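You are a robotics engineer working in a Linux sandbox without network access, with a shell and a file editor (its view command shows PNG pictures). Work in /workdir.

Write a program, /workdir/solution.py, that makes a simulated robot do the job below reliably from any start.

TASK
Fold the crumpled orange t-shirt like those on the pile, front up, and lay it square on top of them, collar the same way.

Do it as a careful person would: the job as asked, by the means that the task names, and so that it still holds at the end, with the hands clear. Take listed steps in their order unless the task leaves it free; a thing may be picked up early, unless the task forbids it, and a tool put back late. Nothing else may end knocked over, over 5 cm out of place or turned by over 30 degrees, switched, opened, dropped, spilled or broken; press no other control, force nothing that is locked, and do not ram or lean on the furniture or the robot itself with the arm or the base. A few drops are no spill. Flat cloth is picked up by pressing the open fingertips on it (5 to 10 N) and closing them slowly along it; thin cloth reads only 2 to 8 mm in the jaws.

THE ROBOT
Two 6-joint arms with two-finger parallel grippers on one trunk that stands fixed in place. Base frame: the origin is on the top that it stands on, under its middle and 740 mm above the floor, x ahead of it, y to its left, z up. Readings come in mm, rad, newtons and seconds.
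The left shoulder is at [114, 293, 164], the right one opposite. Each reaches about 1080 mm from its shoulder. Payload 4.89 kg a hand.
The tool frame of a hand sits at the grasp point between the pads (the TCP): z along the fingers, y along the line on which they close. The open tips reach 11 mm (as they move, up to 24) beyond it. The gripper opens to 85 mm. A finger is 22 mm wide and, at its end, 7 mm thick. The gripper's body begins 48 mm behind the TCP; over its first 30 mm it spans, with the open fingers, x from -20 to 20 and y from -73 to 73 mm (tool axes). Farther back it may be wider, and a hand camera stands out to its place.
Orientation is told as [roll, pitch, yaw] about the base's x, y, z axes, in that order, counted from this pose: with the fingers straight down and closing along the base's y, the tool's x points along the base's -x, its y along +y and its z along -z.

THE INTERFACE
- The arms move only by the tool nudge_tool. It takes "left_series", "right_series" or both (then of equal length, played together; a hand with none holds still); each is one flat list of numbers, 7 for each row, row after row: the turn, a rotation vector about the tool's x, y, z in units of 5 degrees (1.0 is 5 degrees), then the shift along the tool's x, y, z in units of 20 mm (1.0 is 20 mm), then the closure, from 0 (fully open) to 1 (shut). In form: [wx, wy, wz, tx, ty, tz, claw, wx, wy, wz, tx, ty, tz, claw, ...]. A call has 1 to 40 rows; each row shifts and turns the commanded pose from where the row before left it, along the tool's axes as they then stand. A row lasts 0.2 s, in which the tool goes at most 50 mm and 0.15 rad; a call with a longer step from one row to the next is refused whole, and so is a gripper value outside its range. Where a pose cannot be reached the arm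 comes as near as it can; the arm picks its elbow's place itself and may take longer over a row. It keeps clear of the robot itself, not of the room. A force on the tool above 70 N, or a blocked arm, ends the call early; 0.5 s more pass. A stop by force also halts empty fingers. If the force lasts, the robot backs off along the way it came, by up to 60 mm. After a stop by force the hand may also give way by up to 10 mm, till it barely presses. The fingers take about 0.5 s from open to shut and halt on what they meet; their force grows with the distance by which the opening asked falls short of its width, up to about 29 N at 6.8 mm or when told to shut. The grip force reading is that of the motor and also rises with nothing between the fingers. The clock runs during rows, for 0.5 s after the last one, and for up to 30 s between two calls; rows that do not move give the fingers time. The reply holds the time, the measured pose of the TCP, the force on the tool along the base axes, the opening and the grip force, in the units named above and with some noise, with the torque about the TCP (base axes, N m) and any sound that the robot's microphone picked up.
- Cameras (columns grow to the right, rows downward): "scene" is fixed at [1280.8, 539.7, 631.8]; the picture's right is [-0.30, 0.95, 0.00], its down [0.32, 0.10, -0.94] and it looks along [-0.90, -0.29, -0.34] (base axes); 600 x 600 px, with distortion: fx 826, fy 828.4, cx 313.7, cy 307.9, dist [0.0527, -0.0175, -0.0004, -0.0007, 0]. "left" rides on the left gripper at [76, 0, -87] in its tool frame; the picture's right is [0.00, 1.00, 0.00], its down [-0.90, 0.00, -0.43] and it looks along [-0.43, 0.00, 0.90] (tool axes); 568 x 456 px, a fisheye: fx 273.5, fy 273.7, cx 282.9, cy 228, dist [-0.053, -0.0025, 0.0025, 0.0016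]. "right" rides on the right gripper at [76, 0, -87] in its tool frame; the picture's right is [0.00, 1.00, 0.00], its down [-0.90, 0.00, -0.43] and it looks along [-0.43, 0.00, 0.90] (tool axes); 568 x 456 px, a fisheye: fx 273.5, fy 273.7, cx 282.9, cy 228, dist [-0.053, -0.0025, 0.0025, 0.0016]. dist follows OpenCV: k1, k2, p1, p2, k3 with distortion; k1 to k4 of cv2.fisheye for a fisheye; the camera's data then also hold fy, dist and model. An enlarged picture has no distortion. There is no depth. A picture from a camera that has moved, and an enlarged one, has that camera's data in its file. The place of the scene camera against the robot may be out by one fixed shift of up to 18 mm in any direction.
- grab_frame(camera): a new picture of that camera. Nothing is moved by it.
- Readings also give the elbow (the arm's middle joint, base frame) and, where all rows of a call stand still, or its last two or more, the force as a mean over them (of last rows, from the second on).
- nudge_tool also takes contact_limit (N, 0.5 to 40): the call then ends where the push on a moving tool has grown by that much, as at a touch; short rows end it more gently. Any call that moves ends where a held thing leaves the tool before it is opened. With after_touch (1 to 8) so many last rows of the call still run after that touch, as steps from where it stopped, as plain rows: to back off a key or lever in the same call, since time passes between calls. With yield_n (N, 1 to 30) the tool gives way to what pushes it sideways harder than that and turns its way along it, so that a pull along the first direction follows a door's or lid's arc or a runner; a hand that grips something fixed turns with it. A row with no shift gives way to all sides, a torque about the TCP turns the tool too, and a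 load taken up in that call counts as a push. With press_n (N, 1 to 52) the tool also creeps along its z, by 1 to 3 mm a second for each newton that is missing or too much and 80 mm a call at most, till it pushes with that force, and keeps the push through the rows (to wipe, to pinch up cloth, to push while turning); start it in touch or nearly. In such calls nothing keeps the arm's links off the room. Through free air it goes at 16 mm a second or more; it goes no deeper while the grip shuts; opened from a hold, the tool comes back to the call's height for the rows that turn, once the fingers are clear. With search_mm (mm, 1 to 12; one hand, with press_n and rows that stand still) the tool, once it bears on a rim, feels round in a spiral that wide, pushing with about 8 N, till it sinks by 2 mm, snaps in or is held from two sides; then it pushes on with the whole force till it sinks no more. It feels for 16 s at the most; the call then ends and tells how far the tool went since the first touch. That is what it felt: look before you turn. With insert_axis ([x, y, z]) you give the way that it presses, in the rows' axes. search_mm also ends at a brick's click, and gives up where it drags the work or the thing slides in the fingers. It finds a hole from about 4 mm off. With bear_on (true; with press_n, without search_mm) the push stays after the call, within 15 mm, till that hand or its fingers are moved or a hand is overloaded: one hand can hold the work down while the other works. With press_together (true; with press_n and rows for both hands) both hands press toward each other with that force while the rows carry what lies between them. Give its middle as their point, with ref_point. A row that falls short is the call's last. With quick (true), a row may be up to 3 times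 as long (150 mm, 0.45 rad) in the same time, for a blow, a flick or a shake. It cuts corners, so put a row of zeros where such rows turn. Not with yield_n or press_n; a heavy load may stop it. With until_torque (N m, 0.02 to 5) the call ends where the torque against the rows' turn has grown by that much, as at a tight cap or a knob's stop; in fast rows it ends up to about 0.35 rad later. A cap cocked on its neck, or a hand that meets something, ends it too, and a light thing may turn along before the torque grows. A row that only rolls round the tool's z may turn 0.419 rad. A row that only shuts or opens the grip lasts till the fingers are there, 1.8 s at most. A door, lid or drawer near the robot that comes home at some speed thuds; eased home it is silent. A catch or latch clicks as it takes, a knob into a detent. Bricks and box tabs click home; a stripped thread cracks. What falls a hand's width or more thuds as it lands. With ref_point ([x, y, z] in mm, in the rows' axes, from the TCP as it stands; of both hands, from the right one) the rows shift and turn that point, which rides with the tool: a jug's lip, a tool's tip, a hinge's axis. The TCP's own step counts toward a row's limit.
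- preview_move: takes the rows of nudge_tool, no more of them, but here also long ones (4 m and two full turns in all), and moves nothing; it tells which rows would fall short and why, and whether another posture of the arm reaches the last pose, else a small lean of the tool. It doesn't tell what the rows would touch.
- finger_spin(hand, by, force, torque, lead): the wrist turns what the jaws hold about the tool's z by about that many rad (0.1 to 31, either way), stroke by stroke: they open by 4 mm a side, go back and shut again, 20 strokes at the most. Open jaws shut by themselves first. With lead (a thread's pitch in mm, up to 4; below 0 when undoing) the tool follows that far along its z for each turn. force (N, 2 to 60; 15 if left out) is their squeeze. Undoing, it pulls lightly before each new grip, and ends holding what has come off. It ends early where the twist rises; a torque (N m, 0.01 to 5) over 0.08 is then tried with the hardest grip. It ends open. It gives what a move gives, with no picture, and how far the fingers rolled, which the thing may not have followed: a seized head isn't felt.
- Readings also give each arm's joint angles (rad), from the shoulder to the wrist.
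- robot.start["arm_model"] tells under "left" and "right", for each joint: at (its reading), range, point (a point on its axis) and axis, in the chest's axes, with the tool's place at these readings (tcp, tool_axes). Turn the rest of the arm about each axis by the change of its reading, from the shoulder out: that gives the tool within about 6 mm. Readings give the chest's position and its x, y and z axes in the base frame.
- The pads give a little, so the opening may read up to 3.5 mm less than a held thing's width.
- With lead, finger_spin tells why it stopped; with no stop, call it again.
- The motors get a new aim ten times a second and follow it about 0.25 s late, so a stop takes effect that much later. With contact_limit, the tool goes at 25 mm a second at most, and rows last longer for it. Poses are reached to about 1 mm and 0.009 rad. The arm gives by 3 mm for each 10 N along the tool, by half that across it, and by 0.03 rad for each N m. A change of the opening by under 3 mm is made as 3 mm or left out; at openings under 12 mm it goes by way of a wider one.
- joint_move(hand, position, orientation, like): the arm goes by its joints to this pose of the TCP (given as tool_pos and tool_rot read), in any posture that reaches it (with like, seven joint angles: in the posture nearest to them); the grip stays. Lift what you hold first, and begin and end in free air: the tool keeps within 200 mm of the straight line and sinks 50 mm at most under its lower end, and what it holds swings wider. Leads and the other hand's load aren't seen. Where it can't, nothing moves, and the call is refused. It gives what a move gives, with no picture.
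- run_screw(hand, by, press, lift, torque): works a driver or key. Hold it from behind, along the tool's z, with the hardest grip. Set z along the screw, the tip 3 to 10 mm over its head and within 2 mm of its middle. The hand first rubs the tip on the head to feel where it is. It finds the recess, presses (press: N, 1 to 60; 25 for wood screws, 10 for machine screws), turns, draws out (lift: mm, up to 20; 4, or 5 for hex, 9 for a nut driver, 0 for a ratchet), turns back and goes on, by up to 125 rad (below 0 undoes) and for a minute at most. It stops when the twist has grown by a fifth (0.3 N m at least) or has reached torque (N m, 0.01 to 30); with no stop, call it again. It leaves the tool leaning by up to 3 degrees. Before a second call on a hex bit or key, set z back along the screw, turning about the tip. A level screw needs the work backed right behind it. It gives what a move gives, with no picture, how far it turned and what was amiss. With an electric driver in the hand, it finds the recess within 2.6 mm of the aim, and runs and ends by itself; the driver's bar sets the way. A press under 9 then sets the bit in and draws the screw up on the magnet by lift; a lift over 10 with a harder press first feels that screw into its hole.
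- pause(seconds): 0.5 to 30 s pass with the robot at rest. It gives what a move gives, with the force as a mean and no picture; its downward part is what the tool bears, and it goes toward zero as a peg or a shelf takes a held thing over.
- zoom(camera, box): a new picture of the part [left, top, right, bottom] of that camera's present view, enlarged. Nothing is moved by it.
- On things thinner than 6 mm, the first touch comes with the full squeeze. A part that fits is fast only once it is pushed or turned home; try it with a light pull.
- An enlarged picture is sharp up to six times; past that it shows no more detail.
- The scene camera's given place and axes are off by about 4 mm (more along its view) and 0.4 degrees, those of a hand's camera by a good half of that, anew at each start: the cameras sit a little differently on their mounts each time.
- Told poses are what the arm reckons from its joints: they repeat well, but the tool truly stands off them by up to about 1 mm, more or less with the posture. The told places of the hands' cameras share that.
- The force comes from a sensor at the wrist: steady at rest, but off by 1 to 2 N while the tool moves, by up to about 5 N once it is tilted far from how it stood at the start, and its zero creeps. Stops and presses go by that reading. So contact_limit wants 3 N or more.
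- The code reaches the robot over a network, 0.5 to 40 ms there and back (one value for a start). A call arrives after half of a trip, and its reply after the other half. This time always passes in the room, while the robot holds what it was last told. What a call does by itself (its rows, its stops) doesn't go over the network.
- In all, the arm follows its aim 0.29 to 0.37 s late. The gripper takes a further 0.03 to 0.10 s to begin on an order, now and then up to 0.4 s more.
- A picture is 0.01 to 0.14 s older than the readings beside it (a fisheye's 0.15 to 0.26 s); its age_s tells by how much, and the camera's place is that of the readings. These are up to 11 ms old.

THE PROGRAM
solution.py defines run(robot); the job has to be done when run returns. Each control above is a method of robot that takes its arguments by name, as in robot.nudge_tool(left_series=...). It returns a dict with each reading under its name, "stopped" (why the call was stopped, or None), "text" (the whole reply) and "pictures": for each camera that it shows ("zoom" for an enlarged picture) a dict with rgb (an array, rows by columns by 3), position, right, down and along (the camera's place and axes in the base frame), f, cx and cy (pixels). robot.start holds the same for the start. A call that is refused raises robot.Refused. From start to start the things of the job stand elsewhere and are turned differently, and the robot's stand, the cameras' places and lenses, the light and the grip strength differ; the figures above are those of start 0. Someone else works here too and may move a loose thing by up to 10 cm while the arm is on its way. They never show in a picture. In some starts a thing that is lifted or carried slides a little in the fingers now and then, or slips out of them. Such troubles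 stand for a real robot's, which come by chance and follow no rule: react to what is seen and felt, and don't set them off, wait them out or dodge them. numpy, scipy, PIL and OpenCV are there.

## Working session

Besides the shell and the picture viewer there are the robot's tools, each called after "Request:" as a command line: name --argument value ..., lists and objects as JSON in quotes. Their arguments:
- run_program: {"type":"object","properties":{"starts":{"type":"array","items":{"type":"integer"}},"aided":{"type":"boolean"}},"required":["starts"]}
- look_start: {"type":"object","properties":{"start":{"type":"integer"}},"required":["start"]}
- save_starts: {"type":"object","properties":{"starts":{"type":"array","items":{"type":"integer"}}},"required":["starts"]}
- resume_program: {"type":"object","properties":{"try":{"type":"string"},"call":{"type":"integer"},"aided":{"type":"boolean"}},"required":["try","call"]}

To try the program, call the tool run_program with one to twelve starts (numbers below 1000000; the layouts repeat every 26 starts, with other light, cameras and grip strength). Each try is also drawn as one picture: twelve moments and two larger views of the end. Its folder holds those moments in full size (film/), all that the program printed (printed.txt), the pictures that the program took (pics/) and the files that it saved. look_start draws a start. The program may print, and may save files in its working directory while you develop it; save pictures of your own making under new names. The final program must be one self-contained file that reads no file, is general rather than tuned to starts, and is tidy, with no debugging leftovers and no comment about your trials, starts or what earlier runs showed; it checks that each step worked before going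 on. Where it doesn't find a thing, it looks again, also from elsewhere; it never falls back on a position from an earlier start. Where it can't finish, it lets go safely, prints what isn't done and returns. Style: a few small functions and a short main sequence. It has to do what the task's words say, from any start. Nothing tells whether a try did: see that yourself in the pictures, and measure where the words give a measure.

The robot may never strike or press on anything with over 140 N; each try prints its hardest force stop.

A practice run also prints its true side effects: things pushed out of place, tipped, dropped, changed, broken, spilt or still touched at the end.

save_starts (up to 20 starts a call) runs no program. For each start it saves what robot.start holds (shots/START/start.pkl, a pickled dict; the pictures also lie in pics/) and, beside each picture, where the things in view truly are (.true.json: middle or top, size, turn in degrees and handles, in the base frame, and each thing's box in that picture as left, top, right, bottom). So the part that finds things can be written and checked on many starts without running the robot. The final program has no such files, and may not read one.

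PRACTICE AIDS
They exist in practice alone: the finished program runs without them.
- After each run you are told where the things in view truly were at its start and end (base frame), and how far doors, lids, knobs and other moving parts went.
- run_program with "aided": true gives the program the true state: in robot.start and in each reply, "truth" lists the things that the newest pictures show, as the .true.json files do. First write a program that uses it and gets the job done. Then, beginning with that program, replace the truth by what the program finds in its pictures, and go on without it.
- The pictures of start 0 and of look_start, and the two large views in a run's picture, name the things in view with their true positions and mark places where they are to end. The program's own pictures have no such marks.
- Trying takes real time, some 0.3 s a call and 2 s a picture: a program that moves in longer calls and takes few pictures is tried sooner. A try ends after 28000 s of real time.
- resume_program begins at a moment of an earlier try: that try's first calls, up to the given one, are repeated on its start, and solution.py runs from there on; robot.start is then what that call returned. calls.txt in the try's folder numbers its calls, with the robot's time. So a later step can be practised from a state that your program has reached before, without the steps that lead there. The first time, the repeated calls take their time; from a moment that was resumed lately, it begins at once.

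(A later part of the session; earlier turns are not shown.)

```bash
cd /workdir; cat dev/hooks.py dev/exp.py dev/build.sh
```

```text
# ================================================================ development hooks
import os, re, time, pickle, traceback, functools
np.set_printoptions(suppress=True, precision=1, linewidth=200)
def _log(*a):
    with open('log.txt', 'a') as f: print(*a, file=f)
class _Spy:
    def __init__(s, robot):
        s.r = robot; s.start = robot.start; s.Refused = robot.Refused; s.n = 0; s.calls = 0; s.t0 = time.time(); s.stage = ''
        if 'left_tool_pos' not in s.start: s.start = s.pause(seconds=0.5)
        s.st = s.start
    def truth(s, d):
        return next((t for t in d.get('truth', []) if t['name'] == 'orange t-shirt'), None)
    def note(s, tag, st, hands=HANDS):
        s.st = st; s.calls += 1
        extra = [l[:120] for l in st['text'].split('\n') if not l.startswith(('time', 'left_', 'right_', 'chest', 'left joints allow', 'right joints allow', 'stop', 'hardest'))]
        _log(f"  #{s.calls} {tag} t={st['time']} r={time.time()-s.t0:.0f}", *[f"{h[0].upper()}{np.round(st[h+'_tool_pos']).astype(int)} F{np.array(st[h+'_contact_force'])} w{st[h+'_width']}" for h in hands], (st['stopped'] or '')[:90], *extra)
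        return st
    def nudge_tool(s, **a):
        hands = [h for h in HANDS if h + '_series' in a]
        st = s.note(f"mv{len(a[hands[0]+'_series'])//7}", s.r.nudge_tool(**a), hands)
        if s.stage in FILM and len(a[hands[0]+'_series']) > 56: s.grab_frame('scene')
        return st
    def pause(s, **a): return s.note('pause', s.r.pause(**a))
    def joint_move(s, **a): return s.note('jm', s.r.joint_move(**a))
    def keep(s, r, key, name):
        s.calls += 1
        d = dict(r['pictures'][key]); t = d['truth'] = s.truth(r); d['things'] = r.get('truth')
        d['tcp'] = {h: (np.array(s.st[h + '_tool_pos']), np.array(s.st[h + '_tool_rot'])) for h in HANDS}
        pickle.dump(d, open(f'p{s.n:02d}_{name}_{s.stage}.pkl', 'wb'))
        _log(f'  #{s.calls} p{s.n:02d} {name}', *([np.array(t['own_corners'] + [t['neck']]).astype(int).tolist(), t['top_z']] if t and name != 'right' else [])); s.n += 1
        return r
    def grab_frame(s, camera): return s.keep(s.r.grab_frame(camera=camera), camera, camera)
    def zoom(s, **a): return s.keep(s.r.zoom(**a), 'zoom', 'zoom')
def _trace(name, stage):
    f = globals().get(name)
    if f is None: return
    @functools.wraps(f)
    def g(*a, **k):
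        if stage: _log('==', name); _spy.stage = name
        r = f(*a, **k)
        if r is not None: _log(' ', name, '->', re.sub(r'\s+', ' ', re.sub(r'np\.float\d+|array', '', re.sub(r'(\.\d)\d+', r'\1', str(r))))[:200])
        return r
    globals()[name] = g
_is_clear = Arms.is_clear
def _why(self, paths):
    ok = _is_clear(self, paths)
    if not ok:
        Q = {h: self.joints(h) for h in HANDS}; self.why = []
        for h, path in paths.items():
            Q[h] = joints_for(h, [p.position for p in path], [p.axes for p in path])
            m = {k: np.nan_to_num(v, nan=-999) for k, v in margins(h, Q[h], self.front_bound).items()}; k = min(m, key=lambda k: m[k].min()); i = m[k].argmin()
            self.why.append((h, k, round(m[k][i]), f'{i}/{len(path)}', path[i].position, Q[h][i]))
        self.why.append(('between', clearance_between(*Q.values()).min())); _spy.why = self.why
    return ok
Arms.is_clear = _why
_require = require
def require(condition, trouble):
    if not condition: _log('  !!', trouble, *(getattr(_spy, 'why', []) if 'no room' in trouble else []))
    _require(condition, trouble)
FILM = ()
_run = run
def run(robot):
    global _spy
    _spy = _Spy(robot)
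    for n in STAGES: _trace(n, True)
    for n in TRACED: _trace(n, False)
    try: experiment(_spy, int(re.findall(r'start(\d+)', os.getcwd())[0]))
    except Exception: _log(traceback.format_exc()[-700:])
    _log('END', _spy.st['time'])
STAGES = 'survey pick_up take_lowest_corner lay_yoke take_shoulder shake_out lay_open fold_sides take_cross_fold fold_half stack inspect put_down'.split()
TRACED = 'lowest_corner stretch side_line fold_line folded_shape bench_edge find_neck'.split()
FILM = ('take_shoulder', 'shake_out', 'stack')
def inspect(arms, hand, pile):
    for dx, dy in [(0, -90), (0, 90), (0, 0), (90, 0)]:
        arms.travel({hand: overhead(hand, x=max(pile.centre[0] + 190, 380) + dx, y=abs(pile.centre[1]) + dy, z=380, lean=25)}, rest(0.4))
        v = arms.look(hand); P = v.project(lifted(pile.centre + 1.15 * (corners_of(pile) - pile.centre), 50))
        try: arms.robot.zoom(camera=hand, box=[int(x) for x in np.clip([*P.min(0), *P.max(0)], 0, 455)])
        except Exception as e: _log('zoom', e)
VARIANTS = [dict(u=62, lag=8, peak=45, carry=18, roll=20, pitch=0), dict(u=30, lag=4, peak=60, carry=45, roll=20, pitch=35), dict(u=45, lag=6, peak=35, carry=12, roll=30, pitch=35, over=20)]
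def experiment(robot, k):
    n = {27:0, 8:0, 17:0, 11:0, 1:1, 1006:1, 7:1, 18:1, 9:2, 1013:2, 1008:2, 26:2}.get(k, k % 3)
    K.update(VARIANTS[n], hangover=k not in (27, 1006, 1008, 26, 7)); _log('variant', n, K)
    _run(robot)
#!/bin/bash
cd /workdir; cat src/[a-z]_*.py > dev/main.py; cat dev/main.py dev/hooks.py dev/exp.py > solution.py
```

```bash
cd /workdir; for s in 1 27 26; do echo "=========== $s"; cut -c1-230 runs/017_start$s/log.txt; done
```

```text
=========== 1
variant 1 {'hangover': True, 'shift': 110, 'drag': 15, 'u': 30, 'peak': 60, 'carry': 45, 'roll': 20, 'pitch': 35, 'over': 0, 'w': 56, 'inset': 20, 'lag': 4}
== survey
  #1 mv4 t=1.7 r=3 L[380 190 430] F[-0.3  0.8 -0.5] w85.0 R[ 380 -190  430] F[-0.1 -0.1  0.5] w85.0 
  #2 mv3 t=3.0 r=5 L[380 190 430] F[-0.1  0.7 -0.5] w85.0 R[ 380 -190  430] F[0.1 0.5 0.8] w85.0 
  #3 p00 left [[281, 12, 2], [353, 74, 2], [227, 77, 1], [342, -94, 1], [236, 26, 3]] 125.0
  #4 p01 right
  #5 mv4 t=4.5 r=15 L[440 300 380] F[ 0.1  0.2 -0.5] w85.0 R[ 440 -300  380] F[-0.1  0.2 -0.2] w85.0 
  #6 p02 left [[281, 12, 2], [353, 74, 2], [227, 77, 1], [342, -94, 1], [236, 26, 3]] 125.0
  #7 p03 right
  bench_edge -> 466.0
  #8 mv7 t=7.0 r=25 L[425 690 440] F[0.  0.5 0.2] w85.0 R[ 423 -690  440] F[ 0.   0.1 -0.2] w85.0 
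  #9 p04 left [[281, 12, 2], [353, 74, 2], [227, 77, 1], [342, -94, 1], [236, 26, 3]] 125.0
  #10 p05 right
  folded_shape -> Rectangle(centre=([265.4, 723.6]), collar=([-1., -0.]), length=353.9, width=281.4)
  survey -> (Rectangle(centre=([265.4, 723.6]), collar=([-1., -0.]), length=353.9, width=281.4), (466.0))
== pick_up
  #11 mv9 t=10.0 r=38 L[378 190 431] F[ 0.   0.8 -0.1] w85.0 R[ 380 -190  430] F[ 0.2 -0.6  0.1] w85.0 
  #12 p06 left [[281, 12, 2], [353, 74, 2], [227, 77, 1], [342, -94, 1], [236, 26, 3]] 125.0
  #13 p07 right
  #14 mv3 t=11.8 r=46 R[ 450 -430  420] F[-0.1  0.1 -0.1] w85.0 
  #15 mv16 t=15.7 r=69 L[ 327 -104   19] F[ 0.1  0.  -0.1] w70.0 
  #16 mv6 t=22.6 r=307 L[ 328 -106   26] F[-0.5  0.2  0.1] w5.9 
  pick_up -> left
  #17 mv4 t=24.1 r=384 L[ 328 -106  180] F[ 0.1 -0.2 -0.5] w5.9 
  #18 mv31 t=31.1 r=675 L[ 302  118 1020] F[ 4.3 -1.2 -2.8] w4.9 R[442 -74 332] F[-0.3  0.6  0.3] w85.0 
== take_lowest_corner
  #19 mv2 t=32.1 r=709 R[443 -75 334] F[-1.1  0.7  0.2] w85.0 
  #20 p08 right
  #21 mv3 t=33.5 r=756 R[ 336 -120  334] F[0.  0.6 0.4] w85.0 
  #22 p09 right
  lowest_corner -> [192.9 204.5 296.1]
  #23 mv11 t=36.5 r=838 R[148 104 259] F[0.3 0.8 0.7] w85.0 
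  #24 p10 right
  lowest_corner -> [222.9 140.7 304.1]
  #25 mv4 t=38.2 r=901 R[223 140 304] F[-0.8  0.5  0.7] w85.0 
  #26 mv3 t=40.1 r=988 R[223 140 314] F[-1.1  0.5  0.3] w2.8 
  #27 mv14 t=43.6 r=1299 L[300 360 619] F[-0.5 -0.9 -1. ] w4.5 R[ 298 -361  619] F[-0.4  1.3  0. ] w2.8 
  #28 mv14 t=46.5 r=1418 L[301 398 619] F[-0.5 -3.3 -0.9] w4.5 R[ 298 -398  619] F[-0.3  3.6  0.2] w2.8 stopped in row 12 (right hand): the force on the tool changed by as much as was asked; the
  stretch -> 795.8
== lay_yoke
  #29 mv20 t=51.2 r=1615 L[397 406  50] F[-0.7 -2.9  0.8] w4.5 R[ 400 -303  406] F[-0.2  3.6 -1.8] w2.8 
  #30 mv7 t=53.4 r=1693 L[398 422 148] F[-0.4 -0.4 -0.5] w39.9 
== take_shoulder
  #31 mv8 t=55.6 r=1758 L[339 132 401] F[-0.6  0.7 -0.2] w85.0 
  #32 p11 left [[321, -207, 6], [411, -328, 404], [302, -307, 1], [387, 226, 19], [252, 19, 2]] 423.0
  find_neck -> (([260., 28.]), 160, (1.8))
  #33 mv10 t=58.7 r=1854 L[ 250 -196   27] F[-0.3  0.3  0.9] w44.8 
  #34 p12 scene [[321, -207, 6], [412, -328, 404], [302, -307, 1], [387, 226, 19], [252, 19, 2]] 422.0
  #35 mv6 t=61.7 r=1959 L[ 249 -197   27] F[-0.4  1.2  4.3] w3.5 
  #36 mv9 t=64.2 r=2076 L[248 -86 438] F[-0.5  0.4 -1.1] w3.5 
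  #37 p13 scene [[420, -250, 54], [411, -328, 404], [218, -107, 286], [256, 43, 40], [197, -86, 223]] 429.0
  #38 mv10 t=66.9 r=2174 L[329 274 611] F[-0.3 -2.2 -0.9] w3.5 R[ 330 -275  609] F[ 0.1  1.9 -0.3] w2.8 
  #39 p14 scene [[315, -247, 231], [341, -300, 609], [311, 203, 477], [348, 196, 49], [333, 322, 399]] 625.0
  #40 mv19 t=69.1 r=2243 L[329 296 611] F[-0.5 -3.8 -1. ] w3.5 R[ 330 -296  609] F[ 0.5  4.1 -0.1] w2.8 stopped in row 8 (right hand): the force on the tool changed by as much as was asked; the 
  #41 p15 scene [[307, -269, 261], [340, -318, 607], [316, 218, 481], [375, 179, 56], [331, 332, 395]] 624.0
  stretch -> 591.7
== shake_out
  #42 p16 right
== lay_open
  #43 mv26 t=75.1 r=2459 L[184 294  66] F[ 0.9 -0.7 -0.7] w3.5 R[ 186 -291   65] F[-0.1  1.7 -1.5] w3.1 
  #44 mv7 t=77.3 r=2518 L[232 279 139] F[ 1.2  0.9 -0.5] w39.5 R[ 233 -276  138] F[ 0.5 -0.8 -0.5] w39.5 
  #45 mv8 t=79.6 r=2524 L[381 190 430] F[-0.2  0.6 -0.3] w85.0 R[ 381 -191  429] F[ 0.1  0.  -0.3] w85.0 
  #46 p17 left [[428, -309, 2], [179, -280, 16], [98, 240, 1], [499, 187, -138], [271, 355, 2]] 38.0
  #47 p18 right
  !! the shirt does not lie open
END 79.6
=========== 27
variant 0 {'hangover': False, 'shift': 110, 'drag': 15, 'u': 62, 'peak': 45, 'carry': 18, 'roll': 20, 'pitch': 0, 'over': 0, 'w': 56, 'inset': 20, 'lag': 8}
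== survey
  #1 mv4 t=1.5 r=3 L[379 190 430] F[-0.9  0.4  0.2] w85.0 R[ 380 -190  430] F[0.  0.6 0.7] w85.0 
  #2 mv3 t=2.7 r=6 L[381 190 430] F[-0.4  0.5  0.2] w85.0 R[ 380 -190  429] F[0.3 0.7 0.6] w85.0 
  #3 p00 left [[281, 12, 2], [353, 74, 2], [227, 77, 1], [342, -94, 1], [236, 26, 3]] 125.0
  #4 p01 right
  #5 mv4 t=4.2 r=16 L[440 300 379] F[-0.8  0.1  0.4] w85.0 R[ 440 -300  380] F[0.1 0.7 1. ] w85.0 
  #6 p02 left [[281, 12, 2], [353, 74, 2], [227, 77, 1], [342, -94, 1], [236, 26, 3]] 125.0
  #7 p03 right
  bench_edge -> 464.0
  #8 mv7 t=6.6 r=27 L[425 689 441] F[-0.9  0.5  0.4] w85.0 R[ 426 -690  439] F[0.2 1.4 1. ] w85.0 
  #9 p04 left [[281, 12, 2], [353, 74, 2], [227, 77, 1], [342, -94, 1], [236, 26, 3]] 125.0
  #10 p05 right
  folded_shape -> Rectangle(centre=([263., 727.]), collar=([-1., 0.]), length=358.0, width=282.0)
  survey -> (Rectangle(centre=([263., 727.]), collar=([-1., 0.]), length=358.0, width=282.0), (464.0))
== pick_up
  #11 mv9 t=9.5 r=42 L[378 190 428] F[-0.3  0.6  0.1] w85.0 R[ 378 -190  429] F[0.1 0.5 0.8] w85.0 
  #12 p06 left [[281, 12, 2], [353, 74, 2], [227, 77, 1], [342, -94, 1], [236, 26, 3]] 125.0
  #13 p07 right
  #14 mv3 t=11.3 r=52 R[ 450 -430  419] F[ 0.4  0.7 -0.4] w85.0 
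  #15 mv16 t=15.2 r=83 L[ 327 -104   20] F[0.1 0.2 0. ] w70.7 
  #16 mv6 t=18.0 r=246 L[ 326 -104   26] F[ 0.   0.  -0.5] w4.9 
  pick_up -> left
  #17 mv4 t=19.4 r=331 L[ 325 -104  180] F[ 0.  -0.1 -0.7] w4.9 
  #18 mv31 t=26.3 r=672 L[ 299  117 1021] F[ 1.   1.6 -2.8] w4.9 R[443 -74 333] F[0.3 1.2 0.8] w85.0 
== take_lowest_corner
  #19 mv2 t=27.3 r=708 R[439 -76 334] F[0.4 2.  1.3] w85.0 
  #20 p08 right
  #21 mv3 t=28.6 r=756 R[ 332 -121  333] F[ 0.3  1.  -0.3] w85.0 
  #22 p09 right
  lowest_corner -> [252.4 169.8 312.9]
  #23 mv11 t=31.6 r=862 R[197  75 277] F[ 1.4 -0.2 -1.1] w85.0 
  #24 p10 right
  lowest_corner -> [245.3 179.7 312.9]
  #25 mv5 t=33.4 r=939 R[246 180 313] F[ 0.6 -0.4 -1.4] w85.0 
  #26 mv3 t=35.2 r=989 R[245 180 322] F[ 0.9 -0.2 -1.2] w2.4 
  #27 mv14 t=38.9 r=1372 L[300 355 619] F[-0.4 -0.3 -1.2] w4.5 R[ 296 -358  619] F[-0.1  1.6 -0.6] w2.4 
  #28 mv14 t=41.5 r=1508 L[301 388 619] F[-0.6 -2.1 -0.7] w4.5 R[ 296 -390  618] F[-0.8  3.2 -0.8] w2.4 stopped in row 11 (left hand): the force on the tool changed by as much as was asked; the 
  stretch -> 778.4
== lay_yoke
  #29 mv20 t=46.2 r=1733 L[399 397  50] F[-0.1 -2.1  0.5] w4.5 R[ 400 -296  398] F[-0.4  2.6 -1.7] w2.4 
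  #30 mv7 t=48.2 r=1818 L[398 413 148] F[-0.3  0.1 -0.7] w40.2 
== take_shoulder
  #31 mv8 t=50.5 r=1906 L[342 130 399] F[-0.1  0.3  0.1] w85.0 
  #32 p11 left [[317, -210, 7], [406, -328, 390], [305, -292, 4], [386, 241, 20], [252, 17, 2]] 422.0
  find_neck -> (([254., 22.]), 160, (1.2))
  #33 mv10 t=53.5 r=2014 L[ 242 -203   27] F[-0.1 -0.3 -0.1] w44.8 
  #34 p12 scene [[317, -210, 7], [406, -328, 390], [305, -292, 4], [386, 241, 20], [252, 17, 2]] 422.0
  #35 mv6 t=56.1 r=2106 L[ 243 -201   27] F[-0.2 -0.2  3.1] w3.1 
  #36 mv9 t=58.6 r=2220 L[244 -91 438] F[ 0.3  0.1 -1.4] w3.1 
  #37 p13 scene [[315, -170, 169], [406, -328, 390], [225, -90, 286], [231, 65, 23], [184, -72, 223]] 426.0
  #38 mv10 t=61.3 r=2391 L[330 275 609] F[ 0.2 -1.4 -1.1] w3.1 R[ 329 -275  610] F[-0.4  1.4 -1.2] w2.4 
  #39 p14 scene [[306, -209, 219], [334, -308, 600], [313, 189, 471], [344, 182, 36], [313, 301, 382]] 631.0
  #40 mv19 t=63.6 r=2505 L[330 302 609] F[ 0.  -3.1 -1.1] w3.1 R[ 329 -302  610] F[-0.3  3.4 -0.8] w2.4 stopped in row 9 (left hand): the force on the tool changed by as much as was asked; the c
  #41 p15 scene [[286, -258, 250], [336, -334, 601], [317, 204, 481], [363, 169, 44], [330, 319, 381]] 631.0
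  stretch -> 604.1
== shake_out
  #42 p16 right
== lay_open
  #43 mv27 t=69.8 r=2696 L[184 300  66] F[-1.5 -0.7  1.6] w2.8 R[ 185 -298   66] F[0.9 4.1 2.9] w2.4 
  #44 mv7 t=71.9 r=2744 L[232 284 139] F[-1.7  1.2  1.3] w40.2 R[ 233 -283  138] F[1.  2.6 2. ] w39.5 
  #45 mv8 t=74.1 r=2749 L[381 190 430] F[-0.2  0.6  0.1] w85.0 R[ 383 -190  429] F[0.  0.8 0.6] w85.0 
  #46 p17 left [[318, -250, 2], [190, -302, 2], [107, 217, 5], [491, 178, -134], [265, 335, 2]] 63.0
  #47 p18 right
  !! the shirt does not lie open
== pick_up
  #48 mv3 t=75.8 r=2757 L[381 190 430] F[-0.5  0.4  0.1] w85.0 R[ 381 -190  429] F[0.5 0.9 1. ] w85.0 
  #49 p19 left [[318, -250, 2], [190, -302, 2], [107, 217, 5], [491, 178, -134], [265, 335, 2]] 63.0
  #50 p20 right
  #51 mv3 t=77.6 r=2764 R[ 450 -430  421] F[-0.2  0.2  0.2] w85.0 
  #52 mv9 t=80.0 r=2789 L[192 310  24] F[-0.1 -0.6  1.8] w70.7 
  #53 mv6 t=82.9 r=2874 L[194 303  29] F[-0.4 -1.7  8.3] w4.5 
  pick_up -> left
  #54 mv4 t=84.4 r=2921 L[193 304 178] F[ 0.5 -1.1 -0.4] w4.5 
  #55 mv31 t=91.2 r=3093 L[ 302  119 1020] F[ 1.4  1.5 -2.9] w3.8 R[442 -74 334] F[0.  2.  0.6] w85.0 
== take_lowest_corner
  #56 mv2 t=92.2 r=3109 R[442 -75 334] F[0.3 1.7 0.9] w85.0 
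  #57 p21 right
  #58 mv3 t=93.5 r=3135 R[ 336 -118  333] F[-0.2  0.8  0.2] w85.0 
  #59 p22 right
  lowest_corner -> [290.2 77.2 323.9]
  #60 mv22 t=98.8 r=3219 R[272 -30 260] F[1.  0.9 0. ] w85.0 
  #61 p23 right
  lowest_corner -> [293.3 71.1 323.9]
  !! an arm has no room for a move ('right', 'joint', -36, '0/4', array([280.6,   5.9, 266.8]), array([ 0.3,  0.6,  2.5, -1.3,  0.5,  0.4])) ('between', np.float64(316.93152357121306))
END 98.8
=========== 26
variant 2 {'hangover': False, 'shift': 110, 'drag': 15, 'u': 45, 'peak': 35, 'carry': 12, 'roll': 30, 'pitch': 35, 'over': 20, 'w': 56, 'inset': 20, 'lag': 6}
== survey
  #1 mv5 t=1.9 r=5 L[379 190 430] F[ 0.2  0.3 -0.9] w85.2 R[ 380 -190  430] F[-0.3  1.   0.1] w85.2 
  #2 mv3 t=3.1 r=8 L[380 190 430] F[ 0.4  0.5 -0.7] w85.2 R[ 380 -190  429] F[ 0.   0.5 -0.1] w85.2 
  #3 p00 left [[269, 109, 2], [349, 159, 2], [225, 181, 1], [313, -5, 1], [226, 129, 3]] 125.0
  #4 p01 right
  #5 mv4 t=4.7 r=18 L[440 300 380] F[-0.3  0.2 -0.4] w85.2 R[ 439 -300  380] F[-0.2  0.5 -0.5] w85.2 
  #6 p02 left [[269, 109, 2], [349, 159, 2], [225, 181, 1], [313, -5, 1], [226, 129, 3]] 125.0
  #7 p03 right
  bench_edge -> 414.0
  #8 mv7 t=7.2 r=29 L[424 690 439] F[ 0.1  0.3 -1. ] w85.2 R[ 424 -690  440] F[0.  1.4 0. ] w85.2 
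  #9 p04 left [[269, 109, 2], [349, 159, 2], [225, 181, 1], [313, -5, 1], [226, 129, 3]] 125.0
  #10 p05 right
  folded_shape -> Rectangle(centre=([211.3, 723.7]), collar=([-1., -0.]), length=357.5, width=282.5)
  survey -> (Rectangle(centre=([211.3, 723.7]), collar=([-1., -0.]), length=357.5, width=282.5), (414.0))
== pick_up
  #11 mv9 t=10.2 r=41 L[378 190 430] F[ 0.   0.2 -0.3] w85.2 R[ 380 -189  431] F[ 0.   0.7 -0.1] w85.2 
  #12 p06 left [[269, 109, 2], [349, 159, 2], [225, 181, 1], [313, -5, 1], [226, 129, 3]] 125.0
  #13 p07 right
  #14 mv3 t=12.0 r=51 R[ 450 -430  418] F[ 0.1  0.1 -0.1] w85.2 
  #15 mv9 t=14.5 r=56 L[296 -14  22] F[ 0.  -0.5  0.2] w70.1 
  #16 mv6 t=17.4 r=170 L[297 -12  25] F[ 0.6  0.  -0.5] w4.7 
  pick_up -> left
  #17 mv4 t=18.9 r=257 L[297 -12 180] F[ 0.1 -0.2 -0.7] w4.7 
  #18 mv31 t=25.8 r=628 L[ 301  120 1020] F[ 1.6 -0.2 -1.7] w4.3 R[440 -74 333] F[0.2 0.6 0.5] w85.2 
== take_lowest_corner
  #19 mv2 t=26.9 r=666 R[442 -74 334] F[0.  1.1 0.5] w85.2 
  #20 p08 right
  #21 mv3 t=28.4 r=730 R[ 335 -117  334] F[0.2 0.1 0.7] w85.2 
  #22 p09 right
  lowest_corner -> [246.2 80.1 363.9]
  #23 mv11 t=31.5 r=833 R[183 -10 328] F[ 0.4 -0.9 -0.2] w85.2 
  #24 p10 right
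  lowest_corner -> [240.7 88.3 367.9]
  #25 mv5 t=33.4 r=918 R[240  90 368] F[ 0.5 -1.   0.3] w85.2 
  #26 mv3 t=35.3 r=1020 R[241  87 377] F[ 0.7 -0.7  0.1] w3.1 
  #27 mv17 t=39.7 r=1318 L[299 328 621] F[ 0.4 -0.7 -1.4] w4.3 R[ 301 -327  620] F[-0.2  0.8 -0.2] w3.1 
  #28 mv14 t=43.2 r=1490 L[300 377 620] F[ 0.6 -3.2 -1.2] w4.3 R[ 301 -375  619] F[-0.2  3.8 -1.1] w3.1 stopped in row 14 (right hand): the force on the tool changed by as much as was asked; the
  stretch -> 751.9
== lay_yoke
  #29 mv20 t=47.9 r=1695 L[374 383  50] F[ 0.3 -2.9  1.3] w4.0 R[ 374 -285  386] F[ 0.   3.1 -1.8] w3.1 
  #30 mv7 t=50.1 r=1794 L[375 400 149] F[ 0.5 -0.2 -0.6] w40.3 
== take_shoulder
  #31 mv8 t=52.3 r=1869 L[340 130 400] F[ 0.2  0.6 -0.7] w85.2 
  #32 p11 left [[269, -168, 6], [373, -310, 373], [210, -240, 1], [398, 294, 22], [233, 82, 2]] 393.0
  find_neck -> (([236., 92.]), 154, (1.0))
  #33 mv9 t=55.2 r=1952 L[ 200 -129   27] F[ 0.6 -0.1  0.6] w45.0 
  #34 p12 scene [[269, -167, 6], [373, -310, 373], [210, -240, 1], [398, 294, 22], [233, 82, 2]] 393.0
  #35 mv6 t=57.8 r=2052 L[ 202 -130   27] F[-0.2 -0.3  2.7] w4.0 
  #36 mv9 t=60.3 r=2168 L[203 -17 438] F[ 0.2 -0.2 -1.3] w4.0 
  #37 p13 scene [[392, -93, 19], [373, -310, 373], [198, 6, 295], [428, 39, -76], [208, 31, 214]] 431.0
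  #38 mv8 t=62.7 r=2273 L[332 275 608] F[ 0.5 -1.4 -1.6] w4.0 R[ 330 -274  609] F[ 0.1  1.4 -0.4] w3.1 
  #39 mv19 t=65.4 r=2350 L[332 309 608] F[ 0.2 -3.8 -1.4] w4.0 R[ 329 -309  610] F[-0.1  4.3 -0.3] w3.1 stopped in row 11 (right hand): the force on the tool changed by as much as was asked; the
  #40 p14 scene [[325, -268, 224], [330, -334, 597], [314, 227, 485], [363, 193, 37], [331, 340, 387]] 614.0
  stretch -> 618.0
== shake_out
  #41 p15 right
== lay_open
  #42 mv25 t=71.3 r=2556 L[186 303  65] F[ 0.3 -1.  -0.9] w3.7 R[ 187 -302   66] F[ 0.1  3.6 -0.1] w3.1 
  #43 mv7 t=73.5 r=2588 L[233 288 139] F[ 0.   1.1 -1.8] w40.0 R[ 234 -287  139] F[ 0.2  1.5 -0.8] w40.0 
  #44 mv8 t=75.8 r=2592 L[380 190 430] F[ 0.6  0.1 -1. ] w85.2 R[ 381 -191  429] F[ 0.1  0.4 -0.3] w85.2 
  #45 p16 left [[323, -256, 2], [159, -295, 15], [106, 209, 2], [424, 178, -162], [241, 347, 2]] 43.0
  #46 p17 right
  side_line -> {'left': ([415.6, 252. ]), 'right': ([ 379.4, -238.2])}
  #47 mv10 t=78.9 r=2620 L[416 251  26] F[ 0.4 -0.2  0.1] w45.0 R[ 379 -239   27] F[-0.2 -0.3  0.9] w45.3 
  #48 mv6 t=90.7 r=2911 L[416 253  26] F[-0.2 -0.4  2.8] w0.0 R[ 380 -238   28] F[0.  0.4 7.5] w3.1 
  #49 mv7 t=92.8 r=2953 L[415 252 125] F[ 0.1 -0.8 -0.8] w40.0 R[ 380 -238  125] F[ 0.   0.8 -0.5] w39.7 
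  #50 mv8 t=95.1 r=2966 L[380 189 430] F[ 0.3 -0.1 -0.8] w85.2 R[ 381 -189  430] F[ 0.   0.5 -0.1] w85.2 
  #51 p18 left [[321, -253, 2], [177, -295, 15], [110, 212, 1], [421, 171, -176], [261, 347, 2]] 41.0
  #52 p19 right
  !! the shirt does not lie open
END 95.1
```

```bash
cd /workdir; cat dev/sheet.py dev/tops.py dev/zs.py; grep -H find_neck runs/017*/log.txt; grep -H "stretch ->" runs/017*/log.txt
```

```text
import sys,glob,pickle,cv2,numpy as np,os
# usage: sheet.py run [pattern] [cols] [size]
run=sum([sorted(glob.glob(f'/workdir/runs/{x}')) for x in sys.argv[1].split(',')],[])
pat=sys.argv[2] if len(sys.argv)>2 else 'p*'
cols=int(sys.argv[3]) if len(sys.argv)>3 else 4
S=int(sys.argv[4]) if len(sys.argv)>4 else 420
ims=[]
for r in run:
  for f in sorted(set(sum([glob.glob(f'{r}/{p}.pkl') for p in pat.split(',')],[]))):
    im=pickle.load(open(f,'rb'))['rgb'][:,:,::-1]; k=S/max(im.shape[:2]); im=cv2.resize(im,None,fx=k,fy=k,interpolation=cv2.INTER_AREA)
    im=np.pad(im,((0,S-im.shape[0]),(0,S-im.shape[1]),(0,0)))
    cv2.putText(im,r.split('start')[-1]+' '+os.path.basename(f)[:-4],(4,16),0,0.5,(0,255,255),1); ims.append(im)
cols=min(cols,len(ims))
while len(ims)%cols: ims.append(ims[0]*0)
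cv2.imwrite('/workdir/view/a.png',np.vstack([np.hstack(ims[i:i+cols]) for i in range(0,len(ims),cols)]))
import sys,glob; sys.path.insert(0,'/workdir/dev')
from lib import *
# tops.py runglob pattern cols res [x0 x1 y0 y1 z]
a=sys.argv; cols=int(a[3]); res=float(a[4]); b=[float(x) for x in a[5:]] or [0,560,-450,450,5]
ims=[]
for r in sum([sorted(glob.glob(f'/workdir/runs/{x}')) for x in a[1].split(',')],[]):
  for f in sorted(set(sum([glob.glob(f'{r}/{p}.pkl') for p in a[2].split(',')],[]))):
    c=load(f); im=c.top(b[0:2],b[2:4],b[4],res)[:,:,::-1].copy()
    for x in np.arange(np.ceil(b[0]/100)*100,b[1],100):
        for y in np.arange(np.ceil(b[2]/100)*100,b[3],100): cv2.drawMarker(im,(int((y-b[2])/res),int((x-b[0])/res)),(255,0,0),0,9 if y==0 else 4)
    t=c.d.get('truth')
    if t:
        for n,p in zip(['H1','H2','S2','S1','N'],t['own_corners']+[t['neck']]):
            q=(int((p[1]-b[2])/res),int((p[0]-b[0])/res)); cv2.circle(im,q,2,(0,255,0),-1); cv2.putText(im,n,q,0,.4,(0,255,0),1)
    cv2.putText(im,r.split('start')[-1]+' '+os.path.basename(f)[:-4],(4,14),0,0.45,(0,255,255),1); ims.append(im)
cols=min(cols,len(ims))
while len(ims)%cols: ims.append(ims[0]*0)
cv2.imwrite('/workdir/view/b.png',np.vstack([np.hstack(ims[i:i+cols]) for i in range(0,len(ims),cols)]))
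import pickle,glob,cv2,numpy as np,sys,os
sys.path.insert(0,'/workdir/dev')
from lib import *
# zs.py runglobs patterns cols size x y z radius : crops round a point
a=sys.argv; cols=int(a[3]); S=int(a[4]); P=np.array([float(v) for v in a[5:8]]); R=float(a[8]); ims=[]
for r in sum([sorted(glob.glob(f'/workdir/runs/{x}')) for x in a[1].split(',')],[]):
  for f in sorted(set(sum([glob.glob(f'{r}/{p}.pkl') for p in a[2].split(',')],[]))):
    c=load(f); m=c.project(P); k=S/2/(np.arctan(R/np.linalg.norm(P-c.p))*c.d['f'])
    im=cv2.warpAffine(c.d['rgb'][:,:,::-1],np.array([[k,0,S/2-k*m[0]],[0,k,S/2-k*m[1]]]),(S,S),flags=cv2.INTER_CUBIC)
    if c.A[1][2]>0.3: im=im[::-1,::-1].copy()
    cv2.putText(im,os.path.basename(r).replace('start','')+' '+os.path.basename(f)[:3],(4,16),0,.5,(0,255,255)); ims.append(im)
cols=min(cols,len(ims))
while len(ims)%cols: ims.append(ims[0]*0)
cv2.imwrite('/workdir/view/a.png',np.vstack([np.hstack(ims[i:i+cols]) for i in range(0,len(ims),cols)]))
runs/017_start1/log.txt:  find_neck -> (([260., 28.]), 160, (1.8))
runs/017_start1006/log.txt:  find_neck -> (([328., 42.]), 144, (1.0))
runs/017_start1008/log.txt:  find_neck -> (([264., 20.]), 160, (1.0))
runs/017_start1013/log.txt:  find_neck -> (([ 456., -122.]), 176, (7.7))
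runs/017_start1013/log.txt:  find_neck -> (([296., 42.]), 148, (3.5))
runs/017_start11/log.txt:  find_neck -> (([334., 54.]), 146, (3.2))
runs/017_start17/log.txt:  find_neck -> (([308., 70.]), 148, (1.8))
runs/017_start18/log.txt:  find_neck -> (([264., 22.]), 148, (5.1))
runs/017_start18/log.txt:  find_neck -> (([290., 24.]), 146, (1.6))
runs/017_start26/log.txt:  find_neck -> (([236., 92.]), 154, (1.0))
runs/017_start27/log.txt:  find_neck -> (([254., 22.]), 160, (1.2))
runs/017_start7/log.txt:  find_neck -> (([ 472., -108.]), 172, (2.3))
runs/017_start8/log.txt:  find_neck -> (([254., 6.]), 158, (1.5))
runs/017_start9/log.txt:  find_neck -> (([330., 52.]), 152, (1.4))
runs/017_start1/log.txt:  stretch -> 795.8
runs/017_start1/log.txt:  stretch -> 591.7
runs/017_start1006/log.txt:  stretch -> 800.9
runs/017_start1008/log.txt:  stretch -> 805.7
runs/017_start1008/log.txt:  stretch -> 619.2
runs/017_start1008/log.txt:  stretch -> 629.6
runs/017_start1008/log.txt:  stretch -> 638.1
runs/017_start1013/log.txt:  stretch -> 755.4
runs/017_start1013/log.txt:  stretch -> 821.5
runs/017_start11/log.txt:  stretch -> 790.3
runs/017_start17/log.txt:  stretch -> 737.7
runs/017_start17/log.txt:  stretch -> 820.9
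runs/017_start17/log.txt:  stretch -> 609.5
runs/017_start17/log.txt:  stretch -> 642.1
runs/017_start18/log.txt:  stretch -> 803.7
runs/017_start18/log.txt:  stretch -> 814.2
runs/017_start18/log.txt:  stretch -> 620.6
runs/017_start18/log.txt:  stretch -> 671.1
runs/017_start26/log.txt:  stretch -> 751.9
runs/017_start26/log.txt:  stretch -> 618.0
runs/017_start27/log.txt:  stretch -> 778.4
runs/017_start27/log.txt:  stretch -> 604.1
runs/017_start7/log.txt:  stretch -> 723.3
runs/017_start7/log.txt:  stretch -> 840.5
runs/017_start8/log.txt:  stretch -> 791.5
runs/017_start8/log.txt:  stretch -> 603.7
runs/017_start8/log.txt:  stretch -> 569.5
runs/017_start9/log.txt:  stretch -> 805.3
```

```bash
cd /workdir; python dev/tops.py '017*' 'p*_left_take_shoulder' 4 2.2 0 620 -450 450 5
```

```text
(no output)
```

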